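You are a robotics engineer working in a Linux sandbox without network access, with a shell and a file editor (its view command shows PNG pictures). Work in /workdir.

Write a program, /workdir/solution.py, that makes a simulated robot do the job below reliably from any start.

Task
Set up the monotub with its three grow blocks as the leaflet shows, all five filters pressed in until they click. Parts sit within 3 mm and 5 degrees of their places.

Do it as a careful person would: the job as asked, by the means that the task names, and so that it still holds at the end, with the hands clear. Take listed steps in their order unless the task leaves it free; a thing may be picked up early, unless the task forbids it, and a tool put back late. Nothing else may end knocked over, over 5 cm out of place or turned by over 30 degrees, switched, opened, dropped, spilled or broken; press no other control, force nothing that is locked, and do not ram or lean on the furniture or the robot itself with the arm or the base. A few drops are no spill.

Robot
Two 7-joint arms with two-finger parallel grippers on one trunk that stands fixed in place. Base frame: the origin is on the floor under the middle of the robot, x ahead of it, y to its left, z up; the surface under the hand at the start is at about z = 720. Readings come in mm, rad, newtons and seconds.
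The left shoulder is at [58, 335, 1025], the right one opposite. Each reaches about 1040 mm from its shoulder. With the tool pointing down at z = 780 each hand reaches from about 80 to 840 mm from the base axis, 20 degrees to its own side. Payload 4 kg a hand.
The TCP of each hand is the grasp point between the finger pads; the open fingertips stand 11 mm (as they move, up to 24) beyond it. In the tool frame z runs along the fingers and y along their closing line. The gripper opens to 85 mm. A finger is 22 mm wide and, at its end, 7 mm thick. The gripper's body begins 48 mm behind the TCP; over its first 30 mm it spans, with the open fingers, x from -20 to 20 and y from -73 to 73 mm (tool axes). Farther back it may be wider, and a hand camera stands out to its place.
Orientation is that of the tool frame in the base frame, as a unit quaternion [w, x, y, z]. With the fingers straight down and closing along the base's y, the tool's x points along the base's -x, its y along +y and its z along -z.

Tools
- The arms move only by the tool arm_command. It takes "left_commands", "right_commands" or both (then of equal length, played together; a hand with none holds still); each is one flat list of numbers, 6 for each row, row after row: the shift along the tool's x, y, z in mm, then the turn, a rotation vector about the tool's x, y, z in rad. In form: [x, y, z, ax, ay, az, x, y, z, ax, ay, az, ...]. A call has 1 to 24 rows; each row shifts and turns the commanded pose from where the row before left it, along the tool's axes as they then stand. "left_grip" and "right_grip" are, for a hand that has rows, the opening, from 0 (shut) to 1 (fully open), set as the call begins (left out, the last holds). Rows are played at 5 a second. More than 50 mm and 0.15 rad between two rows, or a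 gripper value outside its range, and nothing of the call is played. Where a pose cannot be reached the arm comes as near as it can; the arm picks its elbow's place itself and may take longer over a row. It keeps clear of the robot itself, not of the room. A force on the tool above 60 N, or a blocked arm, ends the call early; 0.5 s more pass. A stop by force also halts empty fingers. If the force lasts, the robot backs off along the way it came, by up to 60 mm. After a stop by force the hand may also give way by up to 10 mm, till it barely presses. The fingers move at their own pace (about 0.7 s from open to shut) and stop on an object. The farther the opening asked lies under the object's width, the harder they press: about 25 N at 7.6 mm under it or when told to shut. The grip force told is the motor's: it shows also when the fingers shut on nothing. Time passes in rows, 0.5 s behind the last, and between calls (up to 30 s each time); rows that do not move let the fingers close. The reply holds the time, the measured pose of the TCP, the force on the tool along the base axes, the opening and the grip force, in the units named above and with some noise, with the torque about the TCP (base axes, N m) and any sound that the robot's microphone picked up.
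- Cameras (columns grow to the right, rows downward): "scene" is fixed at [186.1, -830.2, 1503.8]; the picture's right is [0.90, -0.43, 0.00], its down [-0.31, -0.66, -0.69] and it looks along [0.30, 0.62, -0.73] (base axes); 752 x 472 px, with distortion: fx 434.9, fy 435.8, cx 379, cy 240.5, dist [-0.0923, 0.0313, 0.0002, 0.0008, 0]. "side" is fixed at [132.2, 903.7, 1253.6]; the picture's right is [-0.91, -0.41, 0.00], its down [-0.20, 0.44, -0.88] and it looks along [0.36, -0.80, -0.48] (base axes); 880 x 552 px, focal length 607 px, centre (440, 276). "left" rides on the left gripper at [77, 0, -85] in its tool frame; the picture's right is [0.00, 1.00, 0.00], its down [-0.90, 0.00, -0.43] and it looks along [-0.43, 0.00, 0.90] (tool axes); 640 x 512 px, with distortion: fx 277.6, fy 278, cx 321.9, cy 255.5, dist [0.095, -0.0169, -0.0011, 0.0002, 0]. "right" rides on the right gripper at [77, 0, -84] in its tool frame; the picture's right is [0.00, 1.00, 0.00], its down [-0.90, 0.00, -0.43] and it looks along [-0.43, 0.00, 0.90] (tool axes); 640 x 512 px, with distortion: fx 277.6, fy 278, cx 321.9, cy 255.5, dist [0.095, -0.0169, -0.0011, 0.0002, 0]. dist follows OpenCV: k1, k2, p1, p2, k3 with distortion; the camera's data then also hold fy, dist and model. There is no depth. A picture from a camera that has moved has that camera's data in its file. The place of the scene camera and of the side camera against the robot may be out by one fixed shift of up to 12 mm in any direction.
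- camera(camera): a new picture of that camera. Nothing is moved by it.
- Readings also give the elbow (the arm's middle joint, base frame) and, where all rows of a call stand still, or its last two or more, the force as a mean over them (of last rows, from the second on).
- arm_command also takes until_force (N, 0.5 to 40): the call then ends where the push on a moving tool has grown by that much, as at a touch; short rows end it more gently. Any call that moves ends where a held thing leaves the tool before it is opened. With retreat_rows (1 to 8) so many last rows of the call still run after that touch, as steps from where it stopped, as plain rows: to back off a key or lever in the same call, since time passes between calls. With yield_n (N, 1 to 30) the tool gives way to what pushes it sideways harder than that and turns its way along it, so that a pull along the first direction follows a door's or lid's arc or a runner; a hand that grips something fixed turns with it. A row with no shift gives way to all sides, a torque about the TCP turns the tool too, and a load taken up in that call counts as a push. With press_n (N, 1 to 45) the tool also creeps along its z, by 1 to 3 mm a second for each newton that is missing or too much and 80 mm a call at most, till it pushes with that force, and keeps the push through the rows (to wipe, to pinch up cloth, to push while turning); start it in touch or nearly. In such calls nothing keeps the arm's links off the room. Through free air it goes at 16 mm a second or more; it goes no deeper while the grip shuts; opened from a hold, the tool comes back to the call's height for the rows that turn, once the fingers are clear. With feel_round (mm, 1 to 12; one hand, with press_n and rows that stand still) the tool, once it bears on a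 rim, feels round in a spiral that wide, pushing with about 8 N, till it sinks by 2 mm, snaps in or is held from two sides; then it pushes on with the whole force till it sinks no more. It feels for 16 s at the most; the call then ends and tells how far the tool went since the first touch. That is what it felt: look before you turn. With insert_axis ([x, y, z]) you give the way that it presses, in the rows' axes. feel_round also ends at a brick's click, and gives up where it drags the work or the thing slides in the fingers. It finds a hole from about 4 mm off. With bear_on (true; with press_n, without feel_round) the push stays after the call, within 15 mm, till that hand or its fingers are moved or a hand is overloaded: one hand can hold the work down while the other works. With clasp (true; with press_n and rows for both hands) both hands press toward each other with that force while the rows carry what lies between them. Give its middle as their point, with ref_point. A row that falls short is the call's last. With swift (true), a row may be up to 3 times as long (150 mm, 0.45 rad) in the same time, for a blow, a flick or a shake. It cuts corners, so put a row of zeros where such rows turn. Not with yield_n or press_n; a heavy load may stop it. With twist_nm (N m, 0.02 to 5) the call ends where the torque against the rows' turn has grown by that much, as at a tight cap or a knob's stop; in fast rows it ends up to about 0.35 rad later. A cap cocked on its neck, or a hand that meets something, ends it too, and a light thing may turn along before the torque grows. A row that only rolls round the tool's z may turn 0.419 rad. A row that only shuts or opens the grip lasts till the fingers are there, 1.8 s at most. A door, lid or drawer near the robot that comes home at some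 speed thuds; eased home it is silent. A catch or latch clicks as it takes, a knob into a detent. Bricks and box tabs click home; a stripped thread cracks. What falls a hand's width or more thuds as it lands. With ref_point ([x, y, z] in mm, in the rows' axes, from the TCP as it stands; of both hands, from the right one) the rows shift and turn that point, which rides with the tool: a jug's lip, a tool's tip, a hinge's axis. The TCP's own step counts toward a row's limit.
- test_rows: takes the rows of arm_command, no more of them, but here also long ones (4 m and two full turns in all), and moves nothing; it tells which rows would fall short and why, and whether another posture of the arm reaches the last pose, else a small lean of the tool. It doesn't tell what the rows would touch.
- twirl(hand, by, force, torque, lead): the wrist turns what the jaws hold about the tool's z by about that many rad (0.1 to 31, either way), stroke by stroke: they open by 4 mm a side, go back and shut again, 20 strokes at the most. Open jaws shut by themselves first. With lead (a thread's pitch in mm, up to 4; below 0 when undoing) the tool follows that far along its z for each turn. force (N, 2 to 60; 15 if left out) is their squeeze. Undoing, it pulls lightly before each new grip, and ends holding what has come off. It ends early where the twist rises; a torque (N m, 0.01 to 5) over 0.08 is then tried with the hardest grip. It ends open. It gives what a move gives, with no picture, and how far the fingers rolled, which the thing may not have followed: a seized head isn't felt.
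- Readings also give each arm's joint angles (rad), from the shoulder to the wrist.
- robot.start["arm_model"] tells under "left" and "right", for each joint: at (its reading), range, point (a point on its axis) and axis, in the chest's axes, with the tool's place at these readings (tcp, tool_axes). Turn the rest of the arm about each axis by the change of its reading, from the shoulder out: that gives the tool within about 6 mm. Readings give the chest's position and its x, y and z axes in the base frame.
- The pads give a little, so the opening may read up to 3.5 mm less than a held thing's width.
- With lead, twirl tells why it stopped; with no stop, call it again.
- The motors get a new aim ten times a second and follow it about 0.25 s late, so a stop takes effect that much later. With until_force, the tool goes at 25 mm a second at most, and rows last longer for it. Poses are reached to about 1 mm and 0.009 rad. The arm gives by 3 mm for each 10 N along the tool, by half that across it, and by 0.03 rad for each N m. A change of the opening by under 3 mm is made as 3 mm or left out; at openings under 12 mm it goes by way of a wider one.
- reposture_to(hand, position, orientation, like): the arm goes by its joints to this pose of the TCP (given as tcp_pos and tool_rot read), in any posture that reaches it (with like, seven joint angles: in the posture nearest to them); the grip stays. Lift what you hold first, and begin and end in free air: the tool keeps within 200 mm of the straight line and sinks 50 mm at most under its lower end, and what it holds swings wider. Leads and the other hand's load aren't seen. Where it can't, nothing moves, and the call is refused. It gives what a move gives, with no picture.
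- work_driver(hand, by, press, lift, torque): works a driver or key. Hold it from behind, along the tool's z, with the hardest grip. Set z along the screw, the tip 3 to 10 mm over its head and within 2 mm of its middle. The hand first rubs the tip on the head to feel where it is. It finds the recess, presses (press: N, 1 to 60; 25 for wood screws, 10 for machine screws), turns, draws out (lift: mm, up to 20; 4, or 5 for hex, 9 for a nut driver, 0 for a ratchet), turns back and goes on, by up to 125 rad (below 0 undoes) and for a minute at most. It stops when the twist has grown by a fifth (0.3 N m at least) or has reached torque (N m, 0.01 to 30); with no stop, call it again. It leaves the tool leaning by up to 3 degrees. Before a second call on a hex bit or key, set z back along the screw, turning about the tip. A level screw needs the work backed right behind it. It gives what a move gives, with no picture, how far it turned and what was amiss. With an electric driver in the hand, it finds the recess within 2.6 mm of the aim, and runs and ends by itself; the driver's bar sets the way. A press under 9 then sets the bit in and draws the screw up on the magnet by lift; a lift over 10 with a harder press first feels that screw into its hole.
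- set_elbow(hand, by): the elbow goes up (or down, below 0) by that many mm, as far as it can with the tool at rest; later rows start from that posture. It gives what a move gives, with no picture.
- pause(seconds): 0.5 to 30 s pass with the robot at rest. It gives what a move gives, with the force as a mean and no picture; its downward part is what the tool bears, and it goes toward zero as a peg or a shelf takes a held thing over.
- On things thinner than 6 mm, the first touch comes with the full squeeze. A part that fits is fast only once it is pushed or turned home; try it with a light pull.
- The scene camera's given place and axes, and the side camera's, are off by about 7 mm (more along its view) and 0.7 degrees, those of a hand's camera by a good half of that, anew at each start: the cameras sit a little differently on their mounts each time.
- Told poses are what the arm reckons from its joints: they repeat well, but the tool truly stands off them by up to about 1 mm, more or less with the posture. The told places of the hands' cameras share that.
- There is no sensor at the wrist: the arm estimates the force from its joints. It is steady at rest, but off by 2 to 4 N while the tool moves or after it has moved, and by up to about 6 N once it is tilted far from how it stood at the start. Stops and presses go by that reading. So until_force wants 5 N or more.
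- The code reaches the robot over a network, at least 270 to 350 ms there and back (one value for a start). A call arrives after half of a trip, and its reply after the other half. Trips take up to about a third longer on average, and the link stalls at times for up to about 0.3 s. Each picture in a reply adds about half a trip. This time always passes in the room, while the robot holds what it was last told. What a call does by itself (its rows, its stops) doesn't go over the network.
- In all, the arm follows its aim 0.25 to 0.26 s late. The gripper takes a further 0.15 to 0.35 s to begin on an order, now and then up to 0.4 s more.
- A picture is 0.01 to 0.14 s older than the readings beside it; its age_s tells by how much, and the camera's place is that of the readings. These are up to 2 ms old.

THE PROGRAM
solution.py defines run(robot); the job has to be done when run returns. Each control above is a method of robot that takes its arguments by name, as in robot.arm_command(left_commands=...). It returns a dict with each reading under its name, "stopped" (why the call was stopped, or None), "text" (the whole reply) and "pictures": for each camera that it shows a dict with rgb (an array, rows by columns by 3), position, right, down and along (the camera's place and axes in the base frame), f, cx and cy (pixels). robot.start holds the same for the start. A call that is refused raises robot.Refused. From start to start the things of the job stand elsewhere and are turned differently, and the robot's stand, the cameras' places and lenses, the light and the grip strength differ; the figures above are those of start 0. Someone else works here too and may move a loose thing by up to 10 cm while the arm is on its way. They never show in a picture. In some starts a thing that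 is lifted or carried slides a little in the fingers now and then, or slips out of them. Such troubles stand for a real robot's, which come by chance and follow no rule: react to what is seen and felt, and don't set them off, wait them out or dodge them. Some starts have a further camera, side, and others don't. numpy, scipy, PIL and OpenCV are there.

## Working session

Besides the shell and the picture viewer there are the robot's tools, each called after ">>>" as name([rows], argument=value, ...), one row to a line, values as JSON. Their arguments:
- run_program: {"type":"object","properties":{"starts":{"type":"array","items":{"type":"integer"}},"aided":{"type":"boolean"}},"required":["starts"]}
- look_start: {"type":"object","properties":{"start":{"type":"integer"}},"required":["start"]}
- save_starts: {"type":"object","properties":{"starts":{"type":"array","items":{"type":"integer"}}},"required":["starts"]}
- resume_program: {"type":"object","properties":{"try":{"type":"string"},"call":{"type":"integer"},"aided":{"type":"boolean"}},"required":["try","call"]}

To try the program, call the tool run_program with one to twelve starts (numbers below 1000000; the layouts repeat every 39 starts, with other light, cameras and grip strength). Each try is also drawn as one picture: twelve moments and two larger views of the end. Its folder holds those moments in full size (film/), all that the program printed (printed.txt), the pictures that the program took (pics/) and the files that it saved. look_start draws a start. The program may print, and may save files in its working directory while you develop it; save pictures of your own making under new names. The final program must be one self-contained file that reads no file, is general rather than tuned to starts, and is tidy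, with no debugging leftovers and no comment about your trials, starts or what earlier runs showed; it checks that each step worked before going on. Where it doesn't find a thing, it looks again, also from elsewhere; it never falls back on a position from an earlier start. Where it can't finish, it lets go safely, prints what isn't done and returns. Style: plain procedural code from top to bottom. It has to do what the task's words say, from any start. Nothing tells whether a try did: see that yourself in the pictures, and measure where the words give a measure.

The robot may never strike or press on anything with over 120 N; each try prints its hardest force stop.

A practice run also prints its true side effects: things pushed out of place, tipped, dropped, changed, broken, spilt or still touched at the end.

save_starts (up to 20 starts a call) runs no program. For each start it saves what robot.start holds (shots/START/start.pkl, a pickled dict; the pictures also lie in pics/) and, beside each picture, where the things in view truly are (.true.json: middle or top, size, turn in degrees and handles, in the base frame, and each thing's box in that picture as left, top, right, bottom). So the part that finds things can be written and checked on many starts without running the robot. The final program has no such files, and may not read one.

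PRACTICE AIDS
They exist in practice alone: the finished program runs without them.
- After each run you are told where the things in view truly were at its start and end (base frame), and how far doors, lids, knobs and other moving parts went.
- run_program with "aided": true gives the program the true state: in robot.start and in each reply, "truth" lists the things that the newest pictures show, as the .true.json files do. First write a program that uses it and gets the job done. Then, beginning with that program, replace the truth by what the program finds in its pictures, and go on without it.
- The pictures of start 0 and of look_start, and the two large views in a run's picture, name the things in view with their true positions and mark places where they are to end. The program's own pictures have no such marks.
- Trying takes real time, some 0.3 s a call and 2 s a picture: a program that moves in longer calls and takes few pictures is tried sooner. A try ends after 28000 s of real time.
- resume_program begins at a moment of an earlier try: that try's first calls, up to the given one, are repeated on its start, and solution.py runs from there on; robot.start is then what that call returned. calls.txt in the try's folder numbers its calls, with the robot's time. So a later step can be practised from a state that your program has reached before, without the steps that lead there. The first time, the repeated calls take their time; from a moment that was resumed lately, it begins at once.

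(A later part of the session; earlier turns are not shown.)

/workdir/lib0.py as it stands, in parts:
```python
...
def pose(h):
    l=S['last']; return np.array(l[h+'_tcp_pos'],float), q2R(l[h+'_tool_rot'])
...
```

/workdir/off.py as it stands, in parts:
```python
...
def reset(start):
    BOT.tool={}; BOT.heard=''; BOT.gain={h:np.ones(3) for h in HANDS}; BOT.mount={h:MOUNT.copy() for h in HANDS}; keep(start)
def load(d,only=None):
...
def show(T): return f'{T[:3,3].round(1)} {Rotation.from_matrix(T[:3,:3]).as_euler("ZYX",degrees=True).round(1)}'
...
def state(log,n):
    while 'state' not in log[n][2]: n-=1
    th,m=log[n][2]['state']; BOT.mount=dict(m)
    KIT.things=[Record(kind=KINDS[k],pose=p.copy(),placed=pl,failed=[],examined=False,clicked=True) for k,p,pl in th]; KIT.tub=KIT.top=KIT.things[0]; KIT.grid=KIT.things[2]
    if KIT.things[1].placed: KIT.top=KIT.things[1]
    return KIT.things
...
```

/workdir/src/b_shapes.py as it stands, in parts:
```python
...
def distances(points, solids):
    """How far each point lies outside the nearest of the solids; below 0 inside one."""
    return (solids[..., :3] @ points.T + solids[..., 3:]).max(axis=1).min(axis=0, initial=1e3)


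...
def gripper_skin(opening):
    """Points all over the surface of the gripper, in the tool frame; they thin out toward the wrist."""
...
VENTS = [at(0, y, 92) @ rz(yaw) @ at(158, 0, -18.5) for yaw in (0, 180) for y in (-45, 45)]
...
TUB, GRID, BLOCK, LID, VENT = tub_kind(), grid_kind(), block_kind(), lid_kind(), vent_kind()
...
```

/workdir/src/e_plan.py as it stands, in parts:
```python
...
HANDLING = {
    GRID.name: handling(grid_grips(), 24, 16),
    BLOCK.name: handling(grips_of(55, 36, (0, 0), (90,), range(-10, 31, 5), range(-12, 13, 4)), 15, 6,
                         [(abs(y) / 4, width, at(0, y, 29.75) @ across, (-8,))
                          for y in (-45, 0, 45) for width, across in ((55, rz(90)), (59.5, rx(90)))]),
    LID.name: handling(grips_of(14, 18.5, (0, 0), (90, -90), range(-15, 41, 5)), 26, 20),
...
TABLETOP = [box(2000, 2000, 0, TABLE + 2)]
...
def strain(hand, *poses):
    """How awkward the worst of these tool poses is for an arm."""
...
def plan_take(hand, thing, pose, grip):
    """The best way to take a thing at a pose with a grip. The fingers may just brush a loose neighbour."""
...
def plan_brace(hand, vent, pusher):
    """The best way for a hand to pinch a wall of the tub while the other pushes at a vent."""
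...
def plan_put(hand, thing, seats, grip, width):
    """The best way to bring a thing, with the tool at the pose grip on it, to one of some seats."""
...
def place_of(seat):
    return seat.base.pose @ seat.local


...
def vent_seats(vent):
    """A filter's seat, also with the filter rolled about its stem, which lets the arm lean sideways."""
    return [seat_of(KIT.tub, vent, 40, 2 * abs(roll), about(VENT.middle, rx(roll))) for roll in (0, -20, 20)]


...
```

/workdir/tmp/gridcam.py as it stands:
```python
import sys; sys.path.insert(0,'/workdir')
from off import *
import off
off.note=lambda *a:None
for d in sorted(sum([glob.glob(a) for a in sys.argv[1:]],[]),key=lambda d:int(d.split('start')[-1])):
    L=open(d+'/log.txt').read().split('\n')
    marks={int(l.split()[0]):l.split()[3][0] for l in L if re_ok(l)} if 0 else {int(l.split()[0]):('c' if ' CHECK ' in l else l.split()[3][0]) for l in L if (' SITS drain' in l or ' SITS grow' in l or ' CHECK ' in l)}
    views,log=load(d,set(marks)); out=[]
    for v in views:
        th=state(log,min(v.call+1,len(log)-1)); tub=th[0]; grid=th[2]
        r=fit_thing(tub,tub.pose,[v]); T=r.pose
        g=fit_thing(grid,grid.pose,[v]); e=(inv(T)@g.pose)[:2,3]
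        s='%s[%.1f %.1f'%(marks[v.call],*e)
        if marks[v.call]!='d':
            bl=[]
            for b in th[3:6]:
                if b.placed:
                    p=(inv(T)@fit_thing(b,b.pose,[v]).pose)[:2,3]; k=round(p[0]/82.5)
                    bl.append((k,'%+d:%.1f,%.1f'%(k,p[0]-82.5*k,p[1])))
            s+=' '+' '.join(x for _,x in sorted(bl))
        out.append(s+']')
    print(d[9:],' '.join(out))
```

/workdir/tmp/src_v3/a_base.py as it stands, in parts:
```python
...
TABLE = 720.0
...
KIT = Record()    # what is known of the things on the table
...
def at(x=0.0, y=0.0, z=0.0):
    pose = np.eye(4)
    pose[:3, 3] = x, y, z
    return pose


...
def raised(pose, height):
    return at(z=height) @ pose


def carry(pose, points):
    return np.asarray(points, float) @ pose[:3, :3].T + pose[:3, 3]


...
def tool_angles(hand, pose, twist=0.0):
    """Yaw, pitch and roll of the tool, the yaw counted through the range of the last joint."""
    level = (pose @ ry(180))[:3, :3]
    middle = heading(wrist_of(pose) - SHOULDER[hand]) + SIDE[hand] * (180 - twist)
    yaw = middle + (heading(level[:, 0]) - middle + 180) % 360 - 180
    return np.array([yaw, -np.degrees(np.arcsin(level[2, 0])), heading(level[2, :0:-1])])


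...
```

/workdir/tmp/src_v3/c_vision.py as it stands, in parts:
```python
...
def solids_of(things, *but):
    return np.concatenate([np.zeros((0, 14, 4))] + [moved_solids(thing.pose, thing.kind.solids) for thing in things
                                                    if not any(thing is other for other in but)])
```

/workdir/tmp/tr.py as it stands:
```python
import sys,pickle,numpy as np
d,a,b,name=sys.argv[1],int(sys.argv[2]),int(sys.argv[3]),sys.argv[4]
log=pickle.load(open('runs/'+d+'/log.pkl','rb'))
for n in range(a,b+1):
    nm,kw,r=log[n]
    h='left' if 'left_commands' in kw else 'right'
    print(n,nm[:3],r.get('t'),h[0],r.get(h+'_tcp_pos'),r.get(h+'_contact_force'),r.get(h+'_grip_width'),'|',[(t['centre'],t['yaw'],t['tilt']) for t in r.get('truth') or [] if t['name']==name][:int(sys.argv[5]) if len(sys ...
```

```bash
cd /workdir && export OPENBLAS_NUM_THREADS=1 && python3 tmp/judge.py 'runs/023*' | cut -c1-330; python3 tmp/gridcam.py 'runs/023*' | sed 's/ g\[[^]]*\]//g'; grep -n "take \|SETBACK\|EXAMINED\|aside\|put " runs/023_start19/log.txt | cut -c1-120 | head -32; awk '$1>=400' runs/023_start35/log.txt | grep -v "locate \(mist\|hum\|fan\)" | cut -c1-250 | head -50
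```

```text
023_start13 takes 13 rises 2 stops 0 | G1.0 B1.0 B1.2 B1.0 V1.3 V1.5 V0.9 V1.1 L0.0 N0.3 H0.7 F0.6 C0.6
023_start19 takes 9 rises 2 stops 2 | G1.0 B1.0 B0.7 B0.7 V0.4 V121.9/z-74!! V0.4 V0.4 L351.0/a27/z-120!! N242.5/z-125!! H161.3/z-126!! F183.6/a16/z-134!! C295.0/z-152!!
      ['27:SETBACK the drain grid cannot be put in its place ', '150:SETBACK the grow block slipped out of the fingers', '319:felt (-3.5 -2.4 0.0 | -0.1 -1.6 0.2) [-3.2 1.3 -0.', '345:SETBACK no vent filter is found that can be brough', '359:SETBACK no vent filter is found that can be brough', '373:SETBACK no vent filter is foun
023_start24 takes 14 rises 5 stops 0 | G1.0 B1.4 B1.8 B1.0 V0.6 V0.8 V0.8 V0.7 L1.4 N1.3 H1.2 F0.1 C0.1
023_start26 takes 14 rises 2 stops 0 | G1.0 B0.0 B1.1 B0.6 V1.2 V0.8 V0.8 V1.2 L1.4 N1.5 H0.1 F0.5 C0.5
023_start29 takes 14 rises 0 stops 1 | G1.0 B0.0 B1.1 B0.5 V1.0 V0.0 V1.0 V1.0 L1.0 N0.0 H0.0 F1.0 C1.0
      ['355:SETBACK the humidity gauge slipped out of the fing']
023_start30 takes 13 rises 2 stops 0 | G1.0 B0.0 B0.5 B0.9 V1.7 V1.8 V1.1 V0.9 L1.0 N0.4 H0.9 F1.0 C1.0
023_start32 takes 14 rises 2 stops 2 | G1.0 B1.4 B1.1 B2.1 V1.0 V1.0 V0.0 V0.0 L1.0 N1.0 H0.6 F0.5 C0.5
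      ['288:felt (-0.4 0.5 -0.2 | 0.1 -0.6 0.1) [1.2 4.4 0.7] ']
023_start35 takes 10 rises 5 stops 1 | G2.0 B2.2 B1.4 B0.7 V1.3 V0.4 V0.6 V0.4 L464.7/a4/z-120!! N148.1/z-125!! H137.8/z-126!! F186.0/a24/z-134!! C284.7/z-152!!
      ['125:SETBACK the grow block slipped out of the fingers', '199:felt (-4.2 4.0 -0.1 | 4.1 -0.9 0.0) [ 7.7 2.7 -1.8', '362:SETBACK the lid slipped out of the fingers', '381:SETBACK no lid is found that can be brought to its', '395:SETBACK no lid is found that can be brought to its', '409:SETBACK no lid is found that can be b
023_start37 takes 14 rises 1 stops 1 | G1.4 B2.0 B1.3 B0.9 V0.9 V1.2 V1.2 V1.9 L1.0 N0.2 H1.1 F0.3 C0.3
      ['149:felt (-4.5 0.2 -0.5 | 2.9 -1.1 -0.3) [ 7.5 -3.4 -8', '390:SETBACK the fan filter slipped out of the fingers']
023_start38 takes 17 rises 9 stops 1 | G2.0 B0.5 B1.0 B0.5 V1.0 V1.4 V1.0 V0.0 L0.0 N1.0 H1.0 F0.0 C0.0
      ['31:SETBACK the drain grid cannot be put in its place ', '132:SETBACK the grow block slipped out of the fingers', '370:felt (-2.5 3.2 3.3 | 2.7 -1.0 0.1) [ -2.7 -6.6 -10']
start13 d[0.8 -0.6] c[1.1 -0.6 -1:0.8,-0.5 +0:0.7,-0.6 +1:0.6,-0.1]
start19 d[0.5 1.3]
start24 d[1.0 0.2] c[-1.0 0.1 -1:-2.1,-1.0 +0:-1.1,-1.1 +1:0.4,0.5]
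start26 d[1.2 0.0] c[1.3 -0.2 -1:0.9,-0.3 +0:0.0,-0.2 +1:0.5,1.1]
start29 d[-0.6 -0.3] c[0.5 -0.2 -1:0.2,0.2 +0:0.2,-0.3 +1:0.4,0.2]
start30 d[0.9 1.0] c[1.2 0.8 -1:0.6,0.2 +0:0.7,0.2 +1:1.0,0.4]
start32 d[0.8 -0.6] c[-0.2 -0.6 -1:-0.2,-1.3 +0:-0.7,-0.8 +1:-0.2,-0.8]
start35 d[1.6 0.5] c[2.0 0.5 -1:1.3,0.8 +0:1.9,-0.8 +1:0.2,0.4]
start37 d[-0.5 -0.8] c[-0.3 -0.8 -1:-1.1,0.6 +0:-0.2,-1.7 +1:-0.4,-0.7]
start38 d[0.0 -0.1] c[-2.7 -0.6 -1:-0.8,0.1 +0:-1.7,-0.5 +1:-1.0,-0.6]
16:11 t20 take drain grid left [116.  24.  -8.] 22.3 30
24:27 t91 SETBACK the drain grid cannot be put in its place as it is held
25:27 t91 aside (780.0 360.0 718.9 | 0.0 0.0 -90.0) [180.  21.  -2.] 20.0
53:49 t149 EXAMINED drain grid (780.9 359.7 720.0 | 0.0 0.0 -90.0) 0.86
54:49 t149 take drain grid left [180.   9.   0.] 17.1 30
62:63 t182 put drain grid [208.   9.   0.] 0.0
69:77 t206 take grow block left [91. 20.  0.] 24.0 70
77:90 t236 put grow block [213.  20.  12.] 6.9
85:108 t265 take grow block left [272.  10.   0.] 17.5 70
93:119 t287 put grow block [207.  10. -10.] 6.2
101:135 t315 take grow block left [177.  15.  -0.] 21.8 70
110:150 t346 SETBACK the grow block slipped out of the fingers
142:170 t404 EXAMINED grow block (815.2 307.6 720.0 | 0.0 0.0 -76.8) 0.96
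143:170 t404 take grow block left [193.  15.   0.] 13.2 70
153:181 t431 put grow block [208.  15.  -0.] 0.6
161:193 t452 take vent filter right [-266.   -5.    0.] 24.5 52
169:205 t483 put vent filter [-238.   -3.  -45.] 14.6
178:249 t557 take vent filter right [-263.   -0.    0.] 10.6 52
187:260 t577 put vent filter [-242.   -0.    1.] 0.7
197:297 t643 take vent filter left [103.   0.   0.] 5.8 52
205:309 t669 put vent filter [118.   0.   0.] 1.5
227:345 t737 SETBACK no vent filter is found that can be brought to its place
235:359 t791 SETBACK no vent filter is found that can be brought to its place
243:373 t845 SETBACK no vent filter is found that can be brought to its place
251:387 t899 SETBACK no vent filter is found that can be brought to its place
259:402 t956 SETBACK no vent filter is found that can be brought to its place
267:416 t1009 SETBACK no vent filter is found that can be brought to its place
275:430 t1064 SETBACK no vent filter is found that can be brought to its place
283:445 t1120 SETBACK no vent filter is found that can be brought to its place
291:459 t1174 SETBACK no vent filter is found that can be brought to its place
299:473 t1228 SETBACK no vent filter is found that can be brought to its place
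307:488 t1284 SETBACK no vent filter is found that can be brought to its place
left_tcp_pos: [689.1, 62.8, 827.2]
left_tool_rot: [-0.037, 0.999, -0.029, 0.006]
left_contact_force: [7.7, 2.7, -1.8]
left_mean force: [9.44, 1.68, 0.47]
left_torque: [-0.29, 0.07, 0.02]
left_grip_width: 36.8
left_grip_force: 29.2
left_joint angles: [0.347, 1.155, -0.318, 0.644, 0.367, 1.39
409 t886 locate tub (0.0 0.1 0.0 | -0.0 -0.0 -0.0) 0.75 856
409 t886 locate lid (-3.6 3.2 0.6 | -0.2 0.0 -1.3) 0.47 186
409 t886 SETBACK no lid is found that can be brought to its place
423 t911 locate tub (-0.3 -0.8 0.0 | 0.0 -0.0 -0.1) 0.81 1256
423 t911 locate lid (2.2 -4.3 -0.4 | 0.1 -0.0 0.9) 0.5 207
423 t911 SETBACK no lid is found that can be brought to its place
438 t939 locate tub (0.1 0.1 0.0 | 0.0 -0.0 0.0) 0.82 1128
438 t939 locate lid (1.3 1.5 -0.2 | 0.1 -0.0 0.4) 0.46 193
438 t939 SETBACK no lid is found that can be brought to its place
452 t964 locate tub (0.1 0.6 0.0 | -0.0 -0.0 0.1) 0.75 877
452 t964 locate lid (-3.3 3.5 0.5 | -0.2 0.0 -1.3) 0.46 187
452 t964 SETBACK no lid is found that can be brought to its place
466 t989 locate tub (-0.4 -0.7 0.0 | 0.0 0.0 -0.1) 0.8 1249
466 t989 locate lid (2.4 -2.3 -0.4 | 0.0 -0.0 0.3) 0.49 208
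466 t989 SETBACK no lid is found that can be brought to its place
481 t1016 locate tub (0.2 0.0 0.0 | 0.0 -0.0 0.1) 0.8 1135
481 t1016 locate lid (1.3 -1.3 -0.2 | 0.1 -0.0 0.9) 0.48 193
481 t1016 SETBACK no lid is found that can be brought to its place
495 t1041 locate tub (0.2 0.7 0.0 | -0.0 -0.0 0.1) 0.75 863
495 t1041 locate lid (-3.5 3.0 0.5 | -0.2 0.0 -1.3) 0.47 186
495 t1041 SETBACK no lid is found that can be brought to its place
509 t1066 locate tub (-0.3 -0.9 0.0 | 0.0 -0.0 -0.2) 0.78 1296
509 t1066 locate lid (2.1 -3.7 -0.4 | 0.2 -0.0 1.1) 0.53 209
509 t1066 SETBACK no lid is found that can be brought to its place
524 t1094 locate tub (-0.3 0.4 0.0 | 0.0 -0.0 0.1) 0.75 1165
524 t1094 locate lid (1.7 0.6 -0.2 | 0.0 -0.0 0.0) 0.5 193
524 t1094 SETBACK no lid is found that can be brought to its place
```

```bash
cd /workdir && export OPENBLAS_NUM_THREADS=1 && awk '$1+0>=345 && $1+0<=382 && $2 ~ /^t[0-9]/' runs/023_start35/log.txt | grep -v "locate \(mist\|hum\|fan\)" | cut -c1-330 | head -50; python3 tmp/tr.py 023_start35 355 382 lid | cut -c1-160 | head -20
```

```text
350 t759 locate tub (0.2 0.9 0.0 | 0.0 0.0 0.4) 0.68 169
350 t759 SITS vent filter (-0.5 -0.2 0.8 | -0.0 0.9 -0.2) 0.83 43
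353 t769 locate tub (-0.7 -1.4 -0.0 | -0.0 0.0 -0.2) 0.85 430
353 t769 trim left -0.35 0.86 430
353 t769 CHECK (0.6 0.4 0.2 | -0.1 -0.8 0.0) 0.8 66
353 t769 CHECK (0.6 0.4 0.4 | 0.2 -0.4 0.0) 0.94 66
353 t769 CHECK (-0.4 0.2 0.5 | 0.3 0.5 0.1) 0.94 66
353 t769 take lid right [-269.    0.   -0.] 16.2 40
356 t780 locate lid (-0.5 -0.2 -0.0 | -0.0 0.0 0.1) 0.96 352
358 t782 locate lid (0.5 0.4 -0.0 | -0.0 0.0 -0.1) 0.9 326
360 t785 locate lid (0.1 0.1 -0.0 | -0.0 0.0 0.1) 0.85 201
361 t788 width 14.0
362 t789 stopped stopped in row 7 (right hand): the held thing left the tool; the commanded pose is now the {'right': ('(659.0 -415.8 808.7 | -179.9 0.1 -89.0)', array([ 0.1,  0.5, -1.2]))}
362 t789 SETBACK the lid slipped out of the fingers
376 t814 locate tub (0.8 0.6 0.0 | 0.0 -0.0 0.1) 0.8 1247
376 t814 sightings [(0.73, array([ 660., -412.,  739.])), (0.52, array([ 660., -404.,  772.])), (0.39, array([ 672., -404.,  805.])), (0.39, array([ 748., -412.,  739.])), (0.35, array([ 588., -416.,  739.])), (0.34, array([ 652., -396.,  838.]))] [[660.0, -412.0, 739.0], [748.0, -412.0, 739.0], [588.0, -416.0, 739.0]]
381 t836 tumble (658.7 -414.3 721.0 | -0.7 -0.3 0.8) 0.39 0.76
381 t836 tumble (715.7 -380.9 873.6 | -59.6 88.6 157.4) 0.24 0.38
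381 t836 tumble (642.4 -415.6 749.8 | 179.8 -1.4 0.9) 0.5 0.6
381 t836 tumble (689.3 -385.2 872.6 | -158.3 -89.4 -90.3) 0.2 0.48
381 t836 tumble (658.7 -435.8 825.4 | 89.9 0.6 -176.2) 0.2 0.53
381 t836 tumble (658.7 -455.1 826.1 | -89.8 -0.8 9.4) 0.19 0.46
381 t836 tumble (658.7 -413.9 721.5 | -0.8 0.0 0.7) 0.37 0.8
381 t836 tumble (704.8 -440.0 877.8 | 154.8 64.9 -151.3) 0.16 0.48
381 t836 tumble (659.0 -413.8 757.2 | 178.9 7.8 0.1) 0.55 0.64
381 t836 tumble (667.3 -384.1 875.8 | 129.3 -46.8 -18.6) 0.11 0.56
381 t836 tumble (673.3 -397.7 817.3 | 147.6 14.8 30.2) 0.18 0.55
381 t836 tumble (650.3 -412.8 808.6 | -130.2 -0.2 20.5) 0.19 0.6
381 t836 EXAMINED lid (659.0 -413.8 757.2 | 178.9 7.8 0.1) 0.55
381 t836 SETBACK no lid is found that can be brought to its place
355 arm 779.5 r [658.0, -415.5, 872.4] [0.3, 1.3, -1.7] 39.9 | []
356 cam None r None None None | []
357 arm 781.9 r [658.3, -416.0, 806.8] [0.9, 1.0, -0.6] 39.9 | []
358 cam None r None None None | []
359 arm 785.2 r [658.1, -415.8, 763.2] [1.4, 1.2, -0.6] 39.5 | []
360 cam None r None None None | []
361 arm 787.5 r [658.3, -415.7, 763.7] [0.9, 1.3, 0.8] 14.0 | []
362 arm 789.4 r [659.0, -415.8, 808.7] [0.1, 0.5, -1.2] 1.8 | []
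363 arm 791.2 r [659.2, -415.7, 809.0] [0.2, 0.2, -1.2] 17.5 | []
364 arm 793.1 r [658.5, -415.5, 854.7] [1.2, 1.6, -1.8] 17.5 | []
365 arm 794.9 r [659.3, -416.2, 999.6] [1.3, 0.3, -1.6] 17.5 | []
366 arm 799.7 r [379.7, -499.6, 1019.1] [0.9, 0.9, -0.9] 85.0 | []
367 arm 801.7 l [540.6, 439.7, 1078.5] [2.0, 1.4, 1.0] 85.0 | []
368 cam None r None None None | []
369 cam None r None None None | []
370 arm 805.3 l [746.3, 230.7, 1057.5] [0.7, 1.4, 2.3] 85.0 | []
371 cam None r None None None | []
372 cam None r None None None | []
373 arm 809.8 l [610.0, 93.9, 1083.9] [3.4, 2.2, 1.5] 85.0 | []
374 cam None r None None None | []
```

```bash
cd /workdir && export OPENBLAS_NUM_THREADS=1 && awk '$1+0>=297 && $1+0<=360 && $2 ~ /^t[0-9]/' runs/023_start19/log.txt | grep -v "locate \(mist\|hum\|fan\|lid\)" | cut -c1-200 | head -40; python3 - <<'E'
from off import *
log=pickle.load(open('runs/023_start19/log.pkl','rb')); reset(log[0][2])
th=state(log,347)
for t in th: print(t.kind.name,show(t.pose),t.placed)
for t in th:
    if t.kind is VENT and t.placed: print('  rel',show(inv(th[0].pose)@t.pose))
E
```

```text
297 t643 locate tub (1.2 0.4 -0.0 | -0.0 -0.0 -0.1) 0.75 72
297 t643 SITS vent filter (0.8 -0.2 0.2 | -0.0 -0.3 0.2) 0.95 70
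297 t643 take vent filter left [103.   0.   0.] 5.8 52
300 t654 locate vent filter (0.0 0.5 -0.0 | -0.0 -0.0 0.8) 0.91 53
302 t657 locate vent filter (-0.1 0.5 -0.0 | -0.0 -0.0 -0.0) 0.91 53
304 t661 locate vent filter (0.2 -0.5 0.0 | -0.0 -0.0 0.1) 0.89 52
305 t663 width 36.8
307 t665 in hand vent filter (-0.2 0.1 -0.1 | 0.2 -0.2 -0.0) 0.87 52
309 t669 locate tub (-0.3 3.0 -0.0 | -0.0 0.0 0.2) 0.73 202
309 t669 in hand vent filter (0.0 0.1 0.0 | 0.2 0.0 0.0) 0.87 52
309 t669 put vent filter [118.   0.   0.] 1.5
311 t675 locate tub (0.7 -2.7 -0.0 | 0.0 -0.0 -0.1) 0.85 238
311 t675 trim right -0.69 0.89 237
314 t682 locate tub (-0.5 3.2 -0.0 | 0.0 0.0 0.1) 0.72 202
314 t682 trim left 0.75 0.72 202
314 t682 in hand vent filter (-0.0 0.0 0.4 | 0.1 0.0 -0.0) 0.86 52
318 t693 stopped stopped in row 12 (left hand): the force on the tool changed by as much as was asked; the  {'left': ('(639.7 165.4 825.8 | 179.6 0.3 -61.3)', array([-2.4,  0.4,  1.1]))}
318 t693 entered (6.1 -0.1 -0.7 | -0.1 -0.4 0.2) [-2.4  0.4  1.1]
319 t697 stopped stopped in row 4 (left hand): it sank and bears again, or is held from two sides; the comm {'left': ('(646.6 157.4 826.8 | 179.5 1.5 -61.3)', array([-3.2,  1.3, -0.6]))}
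319 t697 felt (-3.5 -2.4 0.0 | -0.1 -1.6 0.2) [-3.2  1.3 -0.6] t: 696.9
330 t711 pressed 11 snap [array([-10.9,  12.1,   3.1]), array([  7.7, -13. ,   0.9])]
345 t737 locate tub (1.5 0.2 0.0 | 0.0 -0.0 -1.1) 0.7 168
345 t737 trim left 0.2 0.73 168
345 t737 SITS vent filter (-0.7 0.0 0.6 | 0.5 1.2 0.2) 0.85 42
345 t737 SETBACK no vent filter is found that can be brought to its place
359 t791 locate tub (0.2 0.3 -0.0 | -0.0 0.0 -0.1) 0.86 1074
359 t791 locate vent filter (0.9 0.0 -0.0 | -0.0 0.0 0.8) 0.91 193
359 t791 SETBACK no vent filter is found that can be brought to its place
tub [685.  -12.9 720. ] [-62.7   0.    0. ] True
lid [ 784.1 -349.2  720. ] [-89.9  -0.    0. ] False
drain grid [685.5 -11.1 724. ] [-62.5   0.    0. ] True
grow block [648.   60.8 732. ] [-62.9   0.    0. ] True
grow block [685.9 -12.2 732. ] [-62.6   0.    0. ] True
grow block [723.9 -85.  732. ] [-61.6   0.    0. ] True
vent filter [ 797.6 -134.   793.6] [-62.3  -0.1   0.4] True
vent filter [ 717.7 -174.7  793.7] [-62.5  -0.3  -0. ] True
vent filter [652.7 147.6 794.1] [117.5   1.2   0.5] True
vent filter [623.1 266.4 720. ] [91.7  0.   0. ] False
mist nozzle [ 521.  -376.8  720. ] [-1.7 -0.   0. ] False
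humidity gauge [ 589.5 -383.   720. ] [1.2 0.  0. ] False
fan [ 606.  -479.8  720. ] [16.6 -0.   0. ] False
fan filter [ 491.5 -229.8  720. ] [-1.7  0.  -0. ] False
  rel [159.3  44.5  73.6] [ 0.4 -0.1  0.4]
  rel [158.8 -45.2  73.7] [ 0.2 -0.3 -0. ]
  rel [-157.3   45.    74.1] [-179.8    1.2    0.5]
```

```bash
cd /workdir && export OPENBLAS_NUM_THREADS=1 && python3 - <<'E'
from off import *
log=pickle.load(open('runs/023_start19/log.pkl','rb')); reset(log[0][2])
th=state(log,347); KIT.table=Record(pose=at(z=TABLE))
v=th[9]; seats=vent_seats(VENTS[3] if 0 else min(VENTS,key=lambda V:norm((th[0].pose@V)[:2,3]-(573,107))))
print(show(place_of(seats[0])))
solids = np.r_[solids_of(KIT.things, v), TABLETOP]
for g in HANDLING[VENT.name].grips:
    t=plan_take('left',v,v.pose,g); p=plan_put('left',v,seats,g.tool,g.width)
    res=[]
    for seat in seats:
      for like in VENT.likenesses:
        tool=place_of(seat)@seat.lean@like@g.tool
        s=strain('left',tool,raised(tool,40))
        if s<np.inf:
            gap=distances(carry(tool,gripper_skin(50)),solids).min()
            b=plan_brace('right',seat.local,tool)
            res.append('r%.0f s%.0f gap%.1f b%s'%(tool_angles('left',tool)[2],s,gap,b and round(b.cost)))
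    print(tool_angles('left',v.pose@g.tool).round(),t and round(t.cost),p and round(p.cost),res[:5])
E
```

```text
[572.5 106.9 793.5] [117.3  -0.   -0. ]
[272. -15.  -0.] None 4 ['r0 s2 gap6.9 b2', 'r-46 s20 gap-0.8 b2', 'r46 s42 gap6.9 b2', 'r21 s3 gap6.9 b2', 'r-26 s2 gap5.8 b2']
[272. -10.  -0.] None 4 ['r0 s2 gap6.5 b2', 'r-45 s18 gap-4.7 b2', 'r20 s3 gap6.5 b2', 'r-25 s2 gap5.3 b2', 'r-20 s2 gap6.5 b2']
[272.  -5.  -0.] None 4 ['r0 s3 gap6.2 b2', 'r-45 s18 gap-9.1 b2', 'r20 s4 gap6.2 b2', 'r-25 s2 gap5.0 b2', 'r-20 s2 gap6.2 b2']
[272.  -0.  -0.] None 4 ['r0 s3 gap6.0 b2', 'r-45 s24 gap-9.1 b2', 'r-25 s2 gap4.3 b2', 'r-20 s2 gap6.0 b2']
[272.   5.  -0.] None 9 ['r0 s3 gap1.8 b2', 'r-25 s2 gap0.2 b2', 'r-20 s2 gap0.6 b2']
[272.  10.  -0.] None None ['r0 s3 gap-1.4 b2', 'r-25 s2 gap-1.5 b2', 'r-20 s2 gap-1.4 b2']
[272.  15.  -0.] None None ['r0 s3 gap-0.8 b2', 'r-26 s4 gap-1.5 b2', 'r-21 s3 gap-1.5 b2']
[ 92. -15.   0.] None None ['r-0 s0 gap-1.4 b2', 'r-46 s18 gap-1.5 b2', 'r-21 s0 gap-1.4 b2', 'r26 s2 gap-1.4 b2', 'r21 s1 gap-1.4 b2']
[ 92. -10.   0.] None None ['r-0 s0 gap-1.4 b2', 'r-45 s16 gap-1.5 b2', 'r-20 s0 gap-1.4 b2', 'r25 s0 gap-1.5 b2', 'r20 s0 gap-1.4 b2']
[92. -5.  0.] None 6 ['r-0 s0 gap1.8 b2', 'r-45 s14 gap0.1 b2', 'r-20 s0 gap0.6 b2', 'r25 s0 gap0.2 b2', 'r20 s0 gap0.6 b2']
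[92.  0.  0.] None 2 ['r-0 s0 gap6.0 b2', 'r45 s22 gap-8.1 b2', 'r-45 s14 gap4.5 b2', 'r-20 s0 gap6.0 b2', 'r25 s0 gap4.3 b2']
[92.  5.  0.] None 2 ['r-0 s0 gap6.2 b2', 'r45 s16 gap-9.1 b2', 'r-45 s16 gap6.3 b2', 'r-20 s0 gap6.2 b2', 'r25 s0 gap5.0 b2']
[92. 10.  0.] None 2 ['r-0 s0 gap6.5 b2', 'r45 s16 gap-4.7 b2', 'r-45 s24 gap6.5 b2', 'r-20 s0 gap6.5 b2', 'r25 s0 gap5.2 b2']
[92. 15.  0.] None 2 ['r-0 s0 gap6.9 b2', 'r46 s18 gap-0.8 b2', 'r-46 s39 gap6.9 b2', 'r-21 s0 gap6.9 b2', 'r26 s0 gap5.7 b2']
```

```bash
cd /workdir && export OPENBLAS_NUM_THREADS=1 && for s in 19 38 32; do sed -n '16,28p' runs/023_start$s/log.txt | grep -v "locate drain\|search\|tumble\|sightings"| cut -c1-150 | head -9; echo; done; grep -B8 " felt " runs/023_start3[2578]/log.txt | grep "locate tub\|entered\|felt\|put \|in hand" | cut -c15-150
```

```text
11 t20 take drain grid left [116.  24.  -8.] 22.3 30
19 t69 width 7.1
21 t71 in hand drain grid (0.1 0.1 -0.3 | -0.1 -1.0 -0.0) 0.66 156
26 t84 locate tub (-0.2 -0.1 0.0 | 0.0 0.0 -0.0) 0.8 303
26 t84 in hand drain grid (-9.2 -0.7 11.7 | -1.9 3.7 -0.3) 0.65 168
27 t91 SETBACK the drain grid cannot be put in its place as it is held
27 t91 aside (780.0 360.0 718.9 | 0.0 0.0 -90.0) [180.  21.  -2.] 20.0
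29 t97 in hand drain grid (2.3 -0.1 0.8 | -0.4 -0.6 -0.3) 0.84 169
43 t124 locate tub (0.0 -0.0 -0.0 | 0.0 0.0 -0.0) 0.92 869

11 t20 take drain grid right [-212.   24.  -24.] 42.8 30
23 t79 width 11.2
25 t82 in hand drain grid (-0.5 0.5 -1.8 | 0.1 -0.4 0.1) 0.43 154
30 t96 locate tub (0.1 0.3 -0.0 | -0.0 0.0 0.1) 0.89 250
30 t96 in hand drain grid (2.5 0.3 2.0 | -0.0 -3.5 -0.1) 0.47 164
31 t102 SETBACK the drain grid cannot be put in its place as it is held
31 t102 aside (780.0 0.0 718.9 | 0.0 0.0 -90.0) [-180.   28.    0.] 15.9
33 t108 in hand drain grid (-0.5 -0.3 1.8 | -0.5 0.2 -0.1) 0.56 156

11 t21 take drain grid left [176.  24.  -0.] 19.7 30
19 t71 width 5.9
21 t73 in hand drain grid (0.2 -0.1 0.5 | -0.2 -0.3 -0.1) 0.87 168
26 t87 locate tub (-0.3 -0.8 -0.0 | -0.0 -0.0 -0.1) 0.84 257
26 t87 in hand drain grid (0.0 0.2 -0.0 | 0.0 -0.0 0.0) 0.9 168
26 t87 put drain grid [180.  24.  -0.] 1.1
29 t95 in hand drain grid (-0.0 -0.0 -0.2 | -0.2 0.1 -0.1) 0.86 169
34 t103 lowered (-0.3 -0.2 0.6 | -0.0 -0.1 0.0) [0.6 2.6 0. ]
38 t109 locate tub (0.7 0.3 0.0 | -0.0 -0.0 0.0) 0.82 357

32/log.txt-278 t586 put vent filter [90. -1.  0.] 1.0
32/log.txt-280 t592 locate tub (-0.1 0.8 -0.0 | -0.0 0.0 0.0) 0.84 240
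32/log.txt-283 t599 locate tub (0.1 -0.8 -0.0 | 0.0 0.0 -0.0) 0.64 190
32/log.txt-283 t599 in hand vent filter (0.2 0.0 -0.2 | 0.2 -0.5 0.1) 0.87 53
32/log.txt-287 t610 entered (7.8 -0.7 -0.5 | -0.0 -0.4 0.1) [1.5 2.1 0.1]
32/log.txt:288 t613 felt (-0.4 0.5 -0.2 | 0.1 -0.6 0.1) [1.2 4.4 0.7] t: 613.2
35/log.txt-189 t419 in hand vent filter (-0.4 0.0 0.5 | 0.1 0.1 0.0) 0.78 79
35/log.txt-189 t419 put vent filter [177.  -0.  -0.] 4.9
35/log.txt-191 t426 locate tub (0.3 1.2 -0.0 | 0.0 0.0 0.2) 0.8 264
35/log.txt-194 t432 locate tub (-0.5 -1.2 -0.0 | -0.0 0.0 -0.2) 0.67 259
35/log.txt-194 t432 in hand vent filter (-0.1 0.0 0.1 | 0.1 0.0 0.0) 0.79 79
35/log.txt-198 t442 entered (7.2 -0.3 -0.6 | -0.2 0.0 0.1) [0.7 1.4 1.5]
35/log.txt:199 t460 felt (-4.2 4.0 -0.1 | 4.1 -0.9 0.0) [ 7.7  2.7 -1.8] t: 460.4
37/log.txt-139 t330 in hand vent filter (-0.1 -0.0 0.4 | -0.0 -0.1 0.1) 0.81 73
37/log.txt-139 t330 put vent filter [-197.  -10.    0.] 1.6
37/log.txt-141 t338 locate tub (0.4 0.3 -0.0 | -0.0 0.0 0.0) 0.67 248
37/log.txt-144 t344 locate tub (-0.5 -0.3 0.0 | 0.0 0.0 -0.1) 0.76 303
37/log.txt-144 t344 in hand vent filter (0.0 -0.0 0.2 | -0.1 -0.0 0.1) 0.8 73
37/log.txt-148 t356 entered (5.2 -0.5 -0.9 | -0.0 0.0 0.2) [-2.8 -0.8 -2.4]
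37/log.txt:149 t374 felt (-4.5 0.2 -0.5 | 2.9 -1.1 -0.3) [ 7.5 -3.4 -8.1] t: 374.3
38/log.txt-360 t801 put vent filter [-91.   0.   1.] 0.0
38/log.txt-362 t808 locate tub (0.2 -0.1 0.0 | 0.0 0.0 0.1) 0.77 208
38/log.txt-365 t814 locate tub (-0.2 0.1 -0.0 | 0.0 0.0 -0.1) 0.73 193
38/log.txt-365 t814 in hand vent filter (0.0 0.0 0.1 | 0.1 -0.0 0.0) 0.85 53
38/log.txt-369 t825 entered (6.2 -0.2 -0.1 | 0.2 -0.1 -0.0) [ 1.2  1.6 -1.6]
38/log.txt:370 t843 felt (-2.5 3.2 3.3 | 2.7 -1.0 0.1) [ -2.7  -6.6 -10.8] t: 843.0
```

```bash
cd /workdir; ls; wc -l src/*.py; cat build.sh; ls runs | tail -15
```

```text
__pycache__
ba.py
build.sh
devlog.py
dv.py
lib0.py
m1.py
m2.py
m3.py
m4.py
meas.py
off.py
pics
runs
shots
solution.py
src
start0
tmp
  230 src/a_base.py
  271 src/b_shapes.py
  293 src/c_vision.py
  153 src/d_track.py
  349 src/e_plan.py
  616 src/f_act.py
 1912 total
#!/bin/bash
cd /workdir
if [ "$1" = final ]; then cat src/*.py | grep -v '#D$' > solution.py; else cat src/*.py $1 devlog.py > solution.py; fi
python3 -m py_compile solution.py && wc -l solution.py
022_start3
022_start5
022_start6
022_start8
022_start9
023_start13
023_start19
023_start24
023_start26
023_start29
023_start30
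023_start32
023_start35
023_start37
023_start38
```

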